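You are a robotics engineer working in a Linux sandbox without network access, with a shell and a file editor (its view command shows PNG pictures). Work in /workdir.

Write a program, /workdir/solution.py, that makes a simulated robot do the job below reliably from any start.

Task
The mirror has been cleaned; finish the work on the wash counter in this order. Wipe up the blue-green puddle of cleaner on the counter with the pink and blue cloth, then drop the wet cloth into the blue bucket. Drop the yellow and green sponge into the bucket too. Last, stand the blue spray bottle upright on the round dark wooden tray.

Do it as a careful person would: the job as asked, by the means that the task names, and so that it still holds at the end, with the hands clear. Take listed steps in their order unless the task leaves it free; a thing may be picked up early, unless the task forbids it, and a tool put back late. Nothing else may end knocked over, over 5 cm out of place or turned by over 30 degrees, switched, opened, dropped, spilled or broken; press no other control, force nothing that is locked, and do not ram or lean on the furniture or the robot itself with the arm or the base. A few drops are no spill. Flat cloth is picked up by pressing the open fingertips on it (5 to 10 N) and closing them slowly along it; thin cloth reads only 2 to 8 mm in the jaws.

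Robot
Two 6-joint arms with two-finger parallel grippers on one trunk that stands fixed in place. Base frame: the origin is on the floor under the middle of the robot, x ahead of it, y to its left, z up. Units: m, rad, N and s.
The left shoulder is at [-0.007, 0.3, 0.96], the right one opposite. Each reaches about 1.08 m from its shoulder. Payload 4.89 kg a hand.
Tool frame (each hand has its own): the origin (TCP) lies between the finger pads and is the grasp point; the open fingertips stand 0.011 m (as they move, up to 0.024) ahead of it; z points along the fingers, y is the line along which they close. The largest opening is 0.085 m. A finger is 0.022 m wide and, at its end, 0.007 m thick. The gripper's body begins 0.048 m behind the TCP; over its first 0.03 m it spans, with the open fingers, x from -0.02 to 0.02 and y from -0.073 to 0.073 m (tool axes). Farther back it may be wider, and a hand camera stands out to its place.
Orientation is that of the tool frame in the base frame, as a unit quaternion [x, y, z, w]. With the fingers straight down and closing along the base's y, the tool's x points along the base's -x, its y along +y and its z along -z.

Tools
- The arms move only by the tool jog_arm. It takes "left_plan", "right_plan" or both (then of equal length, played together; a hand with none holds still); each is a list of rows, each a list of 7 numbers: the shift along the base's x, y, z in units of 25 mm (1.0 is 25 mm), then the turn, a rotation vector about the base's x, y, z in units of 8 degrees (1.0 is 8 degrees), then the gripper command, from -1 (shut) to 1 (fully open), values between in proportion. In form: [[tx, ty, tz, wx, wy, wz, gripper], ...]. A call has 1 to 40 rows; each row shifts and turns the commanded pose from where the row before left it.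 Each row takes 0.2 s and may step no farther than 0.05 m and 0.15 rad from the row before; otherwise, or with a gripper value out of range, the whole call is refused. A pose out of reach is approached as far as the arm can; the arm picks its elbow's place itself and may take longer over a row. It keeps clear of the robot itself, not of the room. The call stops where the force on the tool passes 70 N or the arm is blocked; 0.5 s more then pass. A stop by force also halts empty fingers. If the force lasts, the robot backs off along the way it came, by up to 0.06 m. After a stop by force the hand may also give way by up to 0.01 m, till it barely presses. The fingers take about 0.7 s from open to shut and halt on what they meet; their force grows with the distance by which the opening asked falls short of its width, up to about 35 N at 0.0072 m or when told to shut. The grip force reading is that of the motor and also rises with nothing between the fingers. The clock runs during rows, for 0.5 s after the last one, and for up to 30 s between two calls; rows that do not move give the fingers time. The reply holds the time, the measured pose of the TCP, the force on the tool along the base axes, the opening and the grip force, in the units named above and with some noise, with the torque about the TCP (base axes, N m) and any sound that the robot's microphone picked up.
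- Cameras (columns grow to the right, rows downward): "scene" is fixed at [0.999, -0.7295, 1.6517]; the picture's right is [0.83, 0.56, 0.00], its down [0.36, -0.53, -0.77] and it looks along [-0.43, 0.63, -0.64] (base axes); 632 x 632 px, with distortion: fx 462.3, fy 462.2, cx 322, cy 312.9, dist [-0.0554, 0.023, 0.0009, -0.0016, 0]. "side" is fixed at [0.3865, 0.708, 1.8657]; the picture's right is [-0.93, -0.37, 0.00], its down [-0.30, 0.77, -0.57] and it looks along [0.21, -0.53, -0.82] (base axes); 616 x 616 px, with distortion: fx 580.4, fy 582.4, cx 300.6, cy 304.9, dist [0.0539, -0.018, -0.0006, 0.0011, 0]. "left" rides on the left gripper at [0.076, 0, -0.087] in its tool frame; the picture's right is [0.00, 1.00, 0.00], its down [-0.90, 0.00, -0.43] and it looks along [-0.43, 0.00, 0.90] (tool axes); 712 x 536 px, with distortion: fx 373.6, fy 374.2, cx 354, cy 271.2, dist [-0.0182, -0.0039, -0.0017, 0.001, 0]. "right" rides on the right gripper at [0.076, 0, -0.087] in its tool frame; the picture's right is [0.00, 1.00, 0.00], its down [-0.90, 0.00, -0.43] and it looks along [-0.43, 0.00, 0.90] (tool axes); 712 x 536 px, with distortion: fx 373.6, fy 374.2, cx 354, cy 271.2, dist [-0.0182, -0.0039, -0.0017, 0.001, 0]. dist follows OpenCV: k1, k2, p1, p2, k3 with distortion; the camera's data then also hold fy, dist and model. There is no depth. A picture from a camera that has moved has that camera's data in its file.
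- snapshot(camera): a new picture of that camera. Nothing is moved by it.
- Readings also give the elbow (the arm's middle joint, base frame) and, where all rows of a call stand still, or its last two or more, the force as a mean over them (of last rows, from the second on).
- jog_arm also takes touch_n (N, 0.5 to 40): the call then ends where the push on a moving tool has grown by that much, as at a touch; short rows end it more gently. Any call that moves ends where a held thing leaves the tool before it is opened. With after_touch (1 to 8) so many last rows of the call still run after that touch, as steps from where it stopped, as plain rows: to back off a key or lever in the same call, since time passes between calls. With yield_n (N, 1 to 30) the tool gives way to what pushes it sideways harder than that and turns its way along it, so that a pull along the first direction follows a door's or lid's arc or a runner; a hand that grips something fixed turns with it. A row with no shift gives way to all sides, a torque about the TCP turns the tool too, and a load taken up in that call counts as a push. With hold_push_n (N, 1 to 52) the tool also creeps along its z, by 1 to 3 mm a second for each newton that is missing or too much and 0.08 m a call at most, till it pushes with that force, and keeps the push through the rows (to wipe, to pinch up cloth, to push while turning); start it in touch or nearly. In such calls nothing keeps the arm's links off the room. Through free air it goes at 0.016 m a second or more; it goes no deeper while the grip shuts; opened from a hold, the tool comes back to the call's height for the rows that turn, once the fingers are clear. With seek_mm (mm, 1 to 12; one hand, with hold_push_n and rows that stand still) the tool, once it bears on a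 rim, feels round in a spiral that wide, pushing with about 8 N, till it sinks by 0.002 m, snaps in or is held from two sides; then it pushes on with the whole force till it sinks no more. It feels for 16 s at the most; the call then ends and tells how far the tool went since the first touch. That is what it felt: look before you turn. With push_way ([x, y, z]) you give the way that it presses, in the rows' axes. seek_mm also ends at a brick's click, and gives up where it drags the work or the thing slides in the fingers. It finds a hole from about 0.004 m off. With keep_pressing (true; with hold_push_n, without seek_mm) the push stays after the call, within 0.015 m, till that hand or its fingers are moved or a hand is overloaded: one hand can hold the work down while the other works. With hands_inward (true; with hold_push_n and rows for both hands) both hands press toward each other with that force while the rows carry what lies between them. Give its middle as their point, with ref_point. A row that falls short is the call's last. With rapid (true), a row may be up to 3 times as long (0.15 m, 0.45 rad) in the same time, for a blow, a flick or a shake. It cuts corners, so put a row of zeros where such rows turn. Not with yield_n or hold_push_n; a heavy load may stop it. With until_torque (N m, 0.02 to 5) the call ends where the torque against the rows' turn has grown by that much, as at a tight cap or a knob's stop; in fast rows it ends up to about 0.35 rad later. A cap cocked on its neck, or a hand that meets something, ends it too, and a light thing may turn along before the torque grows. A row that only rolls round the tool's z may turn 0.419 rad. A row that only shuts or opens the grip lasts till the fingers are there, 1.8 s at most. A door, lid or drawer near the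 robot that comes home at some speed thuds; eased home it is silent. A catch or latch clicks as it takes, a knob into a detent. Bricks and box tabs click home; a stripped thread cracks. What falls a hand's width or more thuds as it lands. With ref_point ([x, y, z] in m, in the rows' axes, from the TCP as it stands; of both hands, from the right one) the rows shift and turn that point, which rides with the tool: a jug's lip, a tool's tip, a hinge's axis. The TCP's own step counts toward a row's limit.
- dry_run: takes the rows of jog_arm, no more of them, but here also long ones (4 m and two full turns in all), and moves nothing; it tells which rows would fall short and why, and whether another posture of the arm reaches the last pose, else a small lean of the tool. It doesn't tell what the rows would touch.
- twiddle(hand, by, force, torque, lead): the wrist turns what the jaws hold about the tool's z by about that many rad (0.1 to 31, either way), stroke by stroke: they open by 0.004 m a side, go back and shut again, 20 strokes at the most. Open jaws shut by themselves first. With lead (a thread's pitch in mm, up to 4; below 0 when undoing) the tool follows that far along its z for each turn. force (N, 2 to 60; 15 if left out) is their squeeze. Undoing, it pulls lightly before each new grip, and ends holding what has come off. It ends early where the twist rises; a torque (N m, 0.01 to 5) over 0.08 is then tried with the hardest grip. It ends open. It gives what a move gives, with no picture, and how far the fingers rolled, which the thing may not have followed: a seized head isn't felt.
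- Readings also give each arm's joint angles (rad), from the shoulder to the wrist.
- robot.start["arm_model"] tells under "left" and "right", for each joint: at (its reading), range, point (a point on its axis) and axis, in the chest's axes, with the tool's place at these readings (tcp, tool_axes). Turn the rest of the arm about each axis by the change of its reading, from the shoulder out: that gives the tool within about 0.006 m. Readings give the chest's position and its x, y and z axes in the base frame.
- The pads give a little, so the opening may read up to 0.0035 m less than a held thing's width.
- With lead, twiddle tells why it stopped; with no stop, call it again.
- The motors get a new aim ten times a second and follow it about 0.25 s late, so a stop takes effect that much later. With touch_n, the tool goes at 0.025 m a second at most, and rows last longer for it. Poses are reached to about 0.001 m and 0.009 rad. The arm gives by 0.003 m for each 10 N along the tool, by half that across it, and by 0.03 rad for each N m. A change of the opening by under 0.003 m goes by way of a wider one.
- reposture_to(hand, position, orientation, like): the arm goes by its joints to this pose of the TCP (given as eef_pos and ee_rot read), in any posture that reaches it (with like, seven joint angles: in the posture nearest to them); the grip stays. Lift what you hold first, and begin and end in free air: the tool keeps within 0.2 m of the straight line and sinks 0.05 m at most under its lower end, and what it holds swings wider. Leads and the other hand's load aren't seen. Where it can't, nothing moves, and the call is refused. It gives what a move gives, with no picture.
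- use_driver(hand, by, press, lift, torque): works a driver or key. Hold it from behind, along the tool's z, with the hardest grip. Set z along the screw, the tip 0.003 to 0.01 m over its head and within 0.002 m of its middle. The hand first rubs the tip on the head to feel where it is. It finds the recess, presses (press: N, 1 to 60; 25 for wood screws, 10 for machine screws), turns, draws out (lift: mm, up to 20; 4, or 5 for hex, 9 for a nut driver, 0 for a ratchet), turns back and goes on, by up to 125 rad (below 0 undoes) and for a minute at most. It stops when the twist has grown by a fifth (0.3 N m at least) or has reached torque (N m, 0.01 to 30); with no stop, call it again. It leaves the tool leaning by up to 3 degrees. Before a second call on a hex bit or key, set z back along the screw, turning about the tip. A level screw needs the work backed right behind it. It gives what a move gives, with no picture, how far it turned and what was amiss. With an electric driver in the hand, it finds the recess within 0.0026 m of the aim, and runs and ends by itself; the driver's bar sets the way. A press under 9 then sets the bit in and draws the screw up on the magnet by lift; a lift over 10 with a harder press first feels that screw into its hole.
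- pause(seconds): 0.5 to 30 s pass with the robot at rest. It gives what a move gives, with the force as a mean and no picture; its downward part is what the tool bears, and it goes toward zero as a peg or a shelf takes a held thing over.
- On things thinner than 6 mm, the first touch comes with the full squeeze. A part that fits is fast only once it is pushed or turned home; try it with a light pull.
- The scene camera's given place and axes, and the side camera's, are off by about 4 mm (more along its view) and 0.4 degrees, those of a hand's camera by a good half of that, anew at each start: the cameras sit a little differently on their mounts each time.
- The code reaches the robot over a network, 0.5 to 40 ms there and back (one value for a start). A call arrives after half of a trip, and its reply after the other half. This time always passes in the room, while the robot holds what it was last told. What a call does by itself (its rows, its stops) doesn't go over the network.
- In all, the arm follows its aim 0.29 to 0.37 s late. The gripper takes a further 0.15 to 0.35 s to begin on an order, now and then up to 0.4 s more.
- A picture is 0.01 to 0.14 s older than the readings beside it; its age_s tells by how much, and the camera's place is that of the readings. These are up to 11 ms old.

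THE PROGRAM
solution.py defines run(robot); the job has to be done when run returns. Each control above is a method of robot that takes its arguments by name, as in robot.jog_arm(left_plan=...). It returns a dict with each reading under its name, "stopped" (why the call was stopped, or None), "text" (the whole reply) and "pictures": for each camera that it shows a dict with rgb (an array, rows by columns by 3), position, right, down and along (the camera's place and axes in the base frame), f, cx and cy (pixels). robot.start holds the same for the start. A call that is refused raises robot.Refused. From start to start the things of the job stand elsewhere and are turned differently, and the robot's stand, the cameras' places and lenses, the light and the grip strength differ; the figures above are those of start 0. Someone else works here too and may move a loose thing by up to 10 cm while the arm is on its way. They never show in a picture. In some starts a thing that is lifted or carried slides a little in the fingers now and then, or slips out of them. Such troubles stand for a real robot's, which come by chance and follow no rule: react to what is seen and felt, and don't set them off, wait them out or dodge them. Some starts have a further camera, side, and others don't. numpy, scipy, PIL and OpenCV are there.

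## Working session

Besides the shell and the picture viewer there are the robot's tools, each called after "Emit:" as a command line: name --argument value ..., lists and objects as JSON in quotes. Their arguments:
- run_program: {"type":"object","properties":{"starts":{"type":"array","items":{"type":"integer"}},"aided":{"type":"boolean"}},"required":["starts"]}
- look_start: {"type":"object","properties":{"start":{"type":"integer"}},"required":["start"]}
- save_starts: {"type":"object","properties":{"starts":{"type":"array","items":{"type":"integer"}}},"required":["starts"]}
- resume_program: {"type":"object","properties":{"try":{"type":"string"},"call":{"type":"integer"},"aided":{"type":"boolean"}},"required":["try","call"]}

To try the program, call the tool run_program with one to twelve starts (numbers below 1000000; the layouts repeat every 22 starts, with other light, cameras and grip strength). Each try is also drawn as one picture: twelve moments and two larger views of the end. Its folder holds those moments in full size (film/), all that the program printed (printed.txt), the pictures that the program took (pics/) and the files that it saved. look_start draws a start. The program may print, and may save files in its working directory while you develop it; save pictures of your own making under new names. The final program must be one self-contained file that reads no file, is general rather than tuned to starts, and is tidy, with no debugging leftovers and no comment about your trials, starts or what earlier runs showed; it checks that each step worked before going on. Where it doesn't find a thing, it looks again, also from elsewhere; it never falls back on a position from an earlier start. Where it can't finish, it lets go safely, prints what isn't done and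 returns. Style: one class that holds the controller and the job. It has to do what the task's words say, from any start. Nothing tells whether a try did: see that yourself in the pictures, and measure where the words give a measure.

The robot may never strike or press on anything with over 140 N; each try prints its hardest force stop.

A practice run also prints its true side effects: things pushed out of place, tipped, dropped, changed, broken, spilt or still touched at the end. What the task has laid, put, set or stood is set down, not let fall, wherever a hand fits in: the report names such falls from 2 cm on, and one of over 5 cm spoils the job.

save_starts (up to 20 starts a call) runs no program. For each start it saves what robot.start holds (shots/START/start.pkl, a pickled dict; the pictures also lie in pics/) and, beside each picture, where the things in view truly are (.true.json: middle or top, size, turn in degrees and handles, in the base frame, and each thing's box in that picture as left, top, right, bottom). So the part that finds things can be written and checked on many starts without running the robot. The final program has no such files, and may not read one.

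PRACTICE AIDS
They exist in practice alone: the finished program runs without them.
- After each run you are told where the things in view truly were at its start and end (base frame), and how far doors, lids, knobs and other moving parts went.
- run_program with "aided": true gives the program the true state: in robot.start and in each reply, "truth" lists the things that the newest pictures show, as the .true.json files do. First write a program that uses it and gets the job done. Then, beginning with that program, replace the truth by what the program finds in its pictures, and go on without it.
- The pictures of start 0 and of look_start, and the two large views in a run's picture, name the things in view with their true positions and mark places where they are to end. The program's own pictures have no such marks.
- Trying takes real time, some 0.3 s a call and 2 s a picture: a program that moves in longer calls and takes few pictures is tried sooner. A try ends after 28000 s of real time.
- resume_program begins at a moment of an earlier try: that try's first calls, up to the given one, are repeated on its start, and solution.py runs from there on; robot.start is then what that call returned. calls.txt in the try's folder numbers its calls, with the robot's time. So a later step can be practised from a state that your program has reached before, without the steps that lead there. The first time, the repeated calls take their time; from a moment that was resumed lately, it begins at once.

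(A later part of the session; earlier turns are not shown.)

View /workdir/view/a.png

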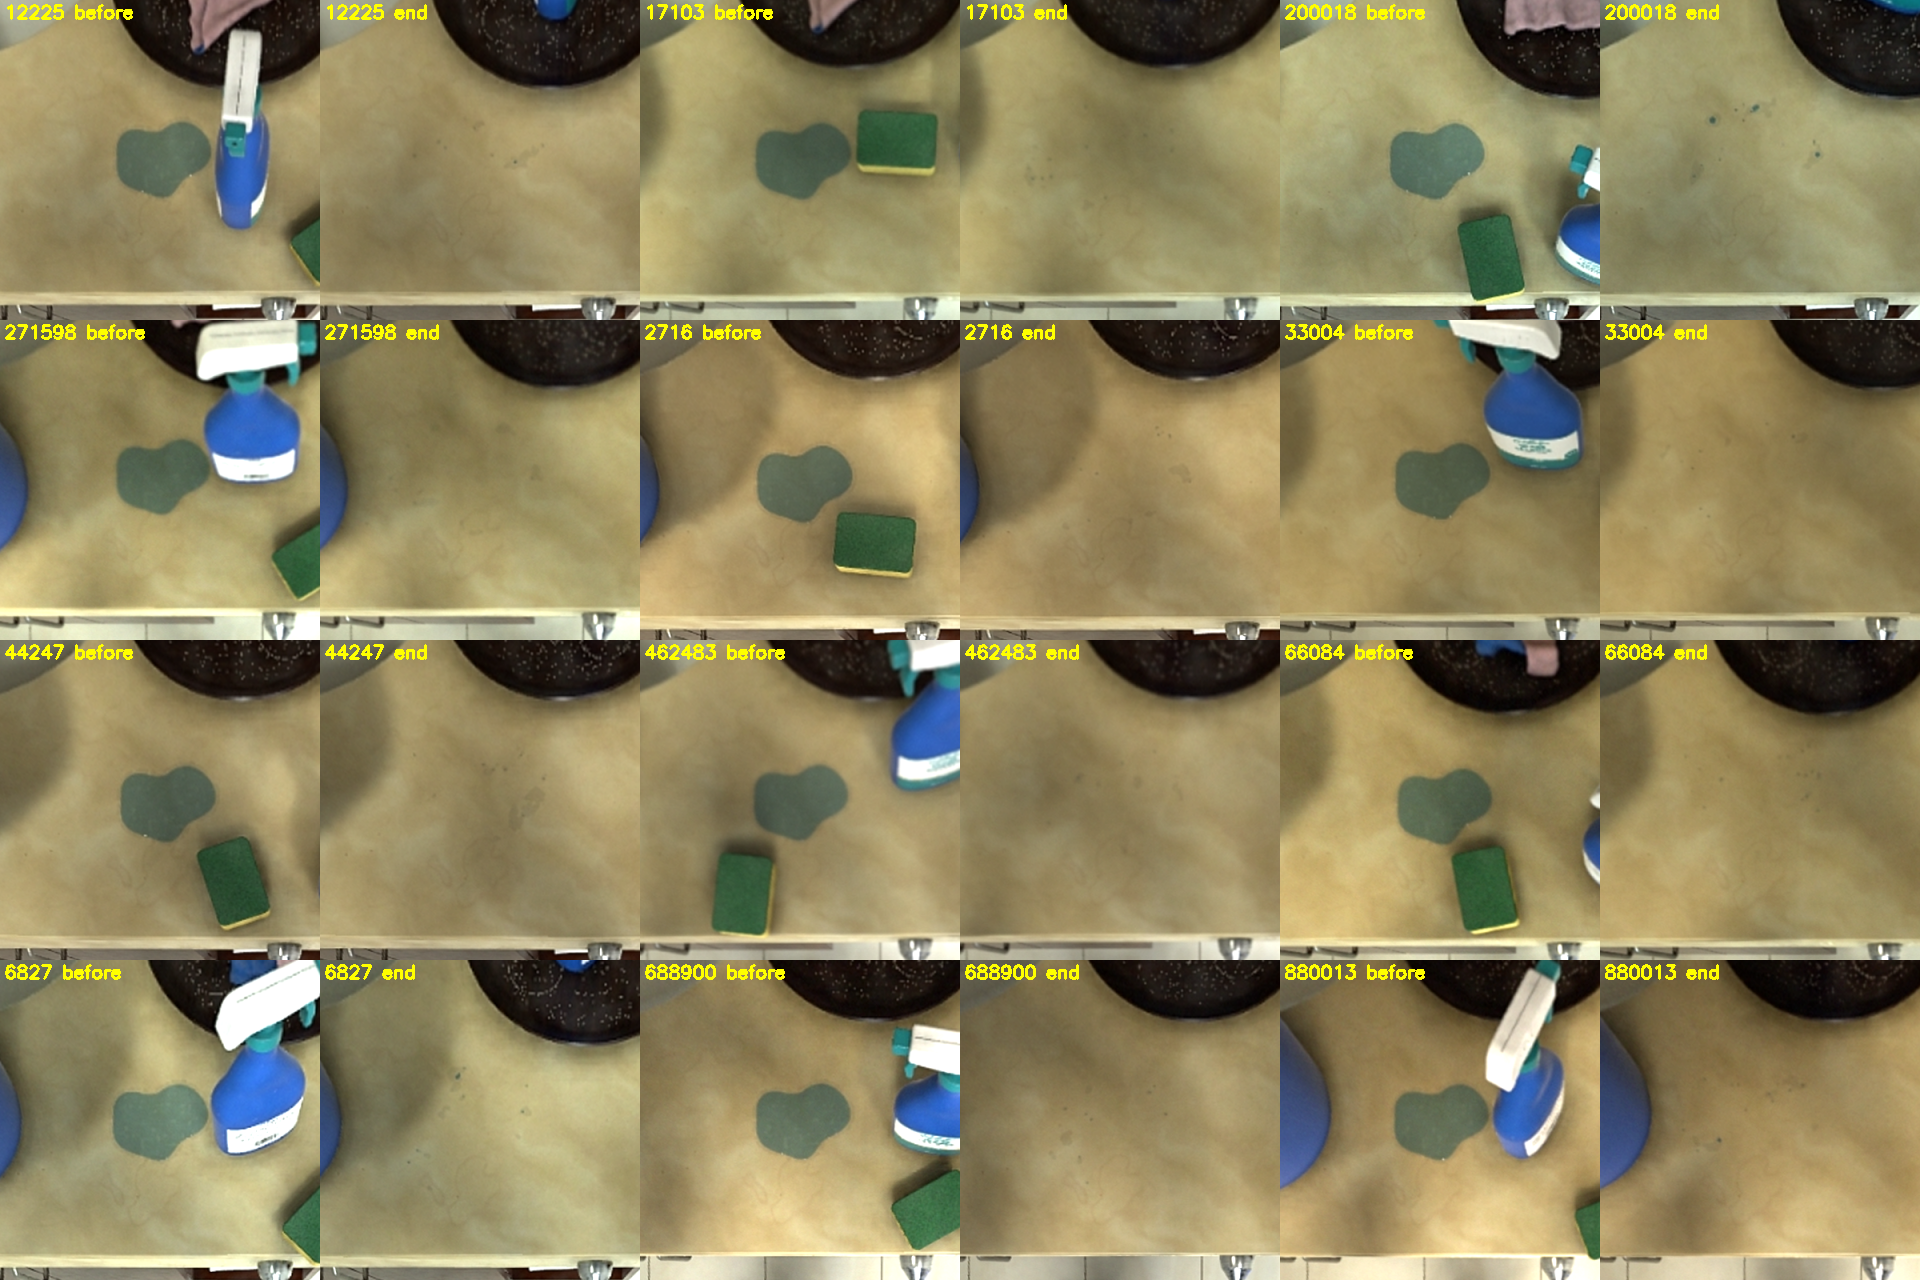

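View /workdir/view/b.png

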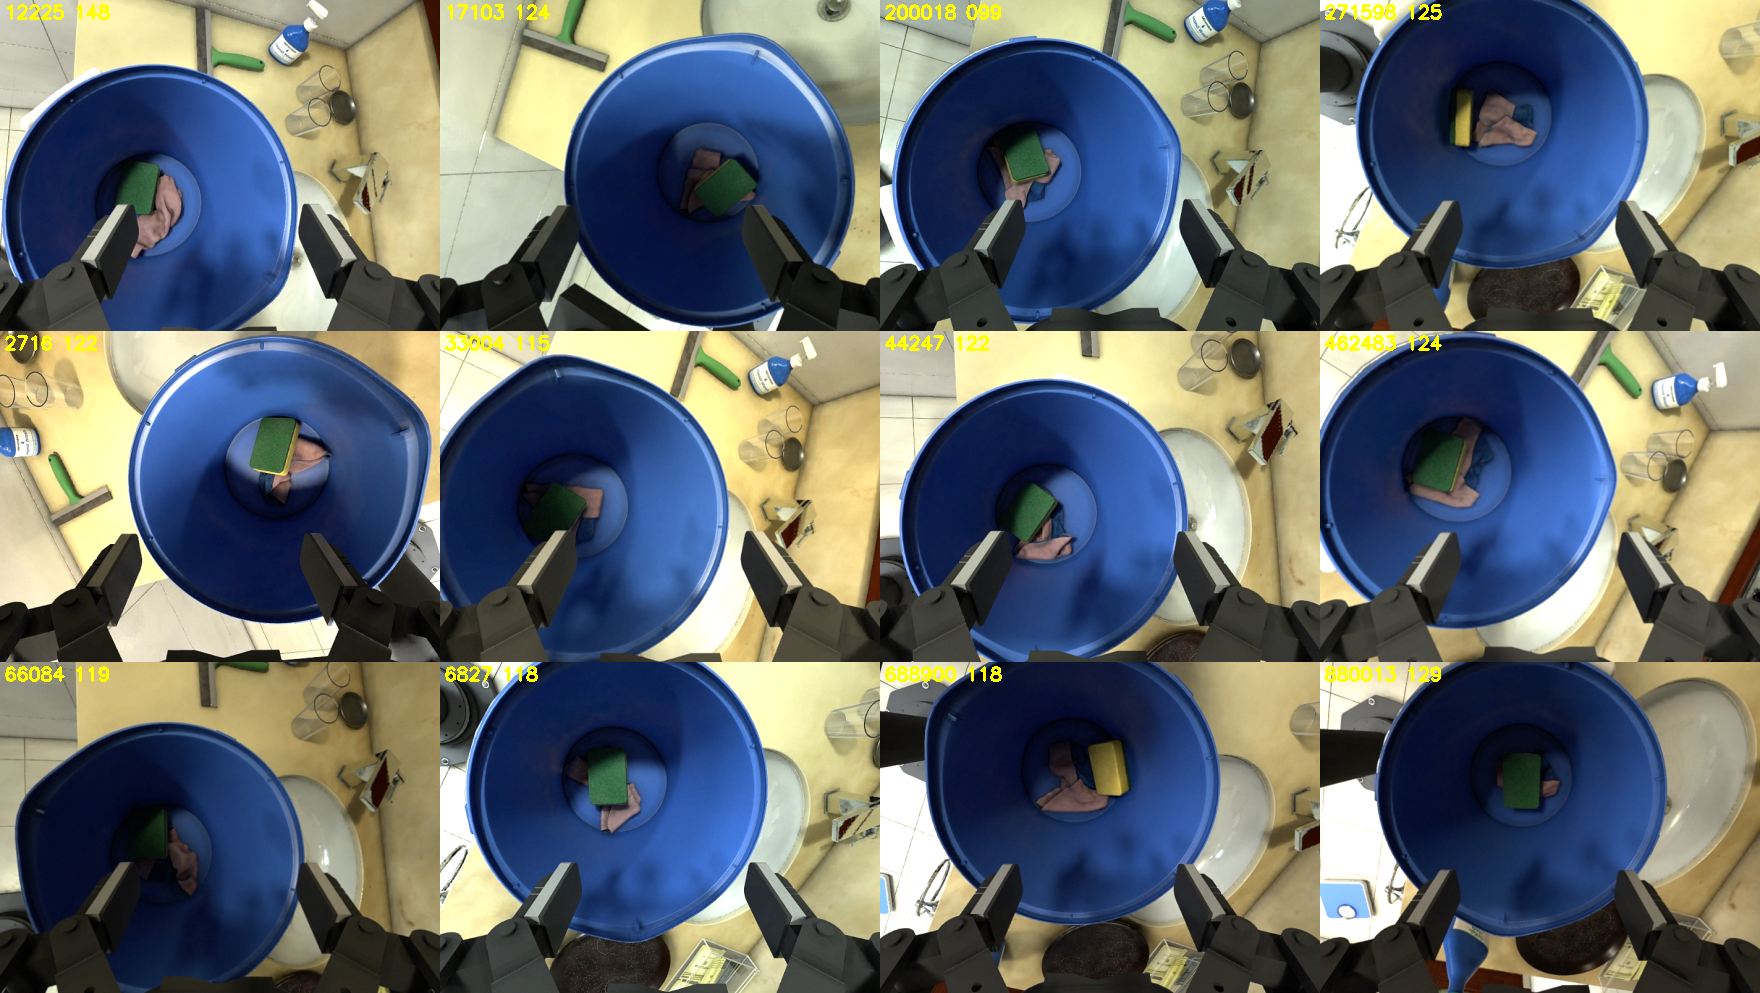

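View /workdir/view/c.png

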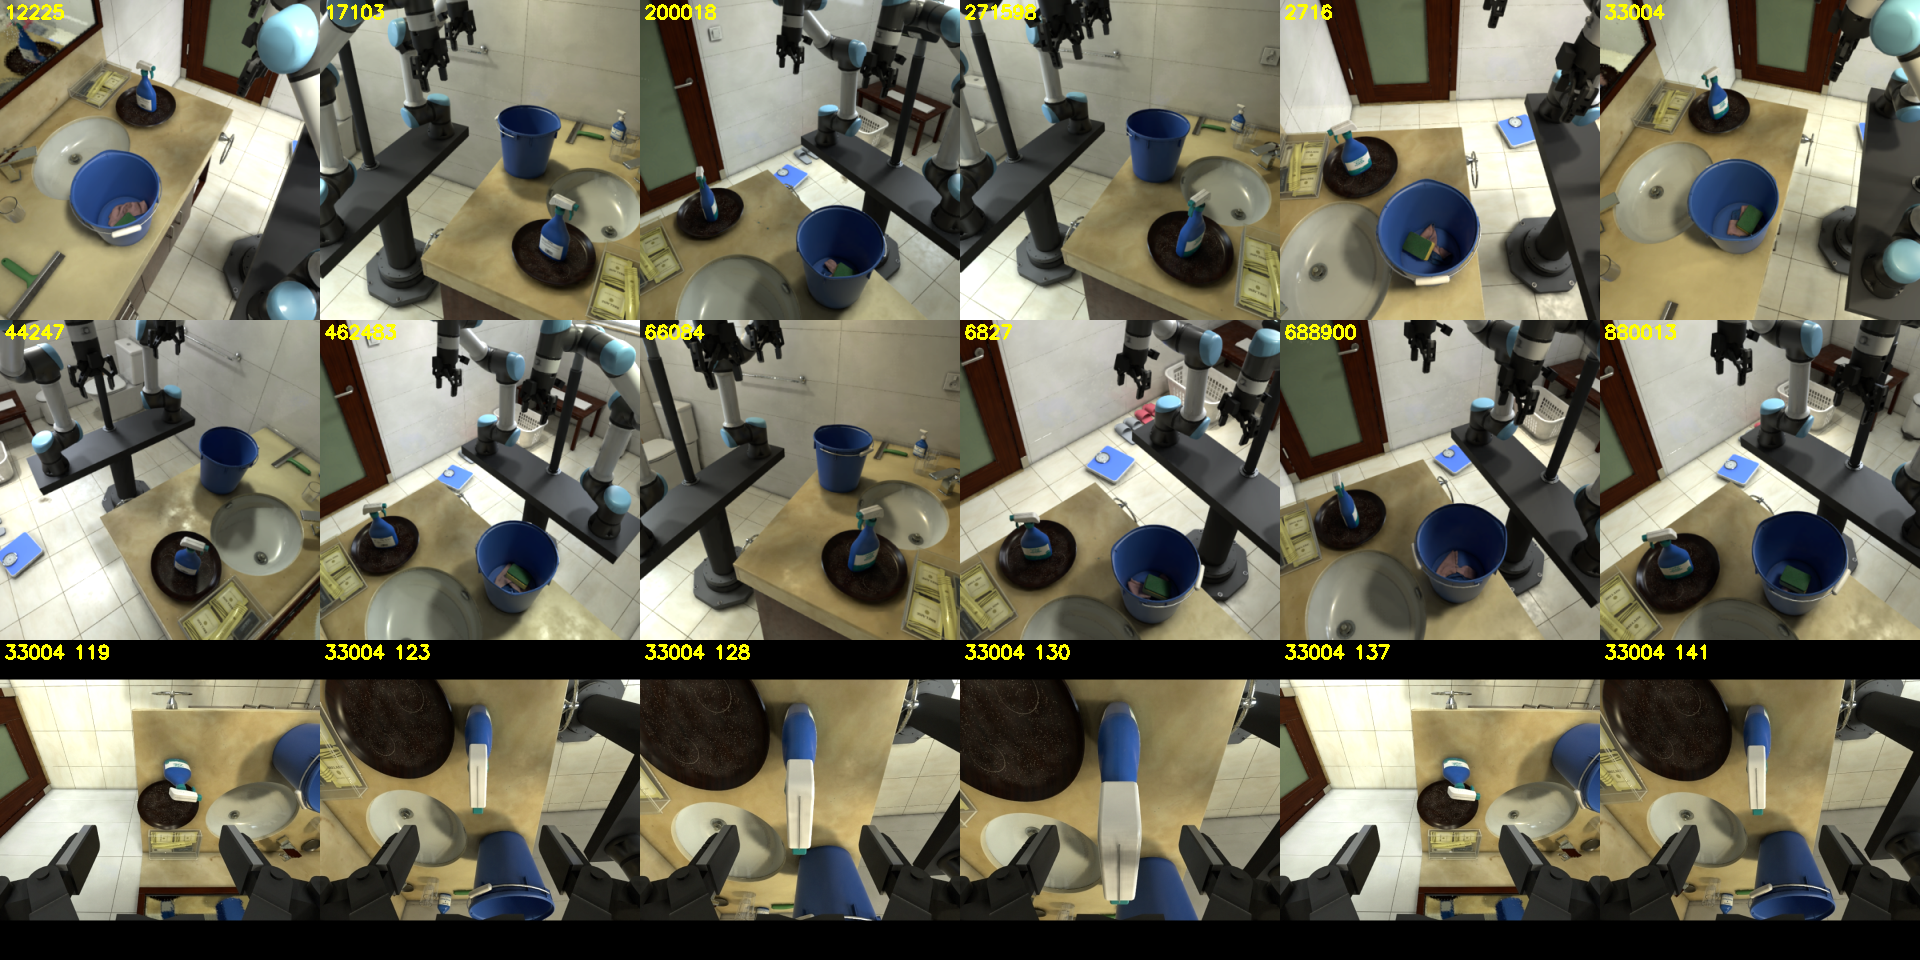

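```bash
cd /workdir; cmp solution.py runs/015_start33004/solution.py && echo identical; grep -n "truth\|open(\|pickle\|#" solution.py | grep -v -- "# ----"; grep -n "^import\|^from\|^class\|^def\|print(" solution.py; wc -l solution.py
```

```text
identical
6:import cv2
7:import numpy as np
8:from scipy.spatial.transform import Rotation
39:class WashCounterJob:
957:                print(f"While trying to {title}: {mishap}")
977:            print("The job is done.")
979:        print("Not done: " + "; ".join(title for title, _ in steps))
983:            print(f"While letting go: {mishap}")
986:def run(robot):
987 solution.py
```

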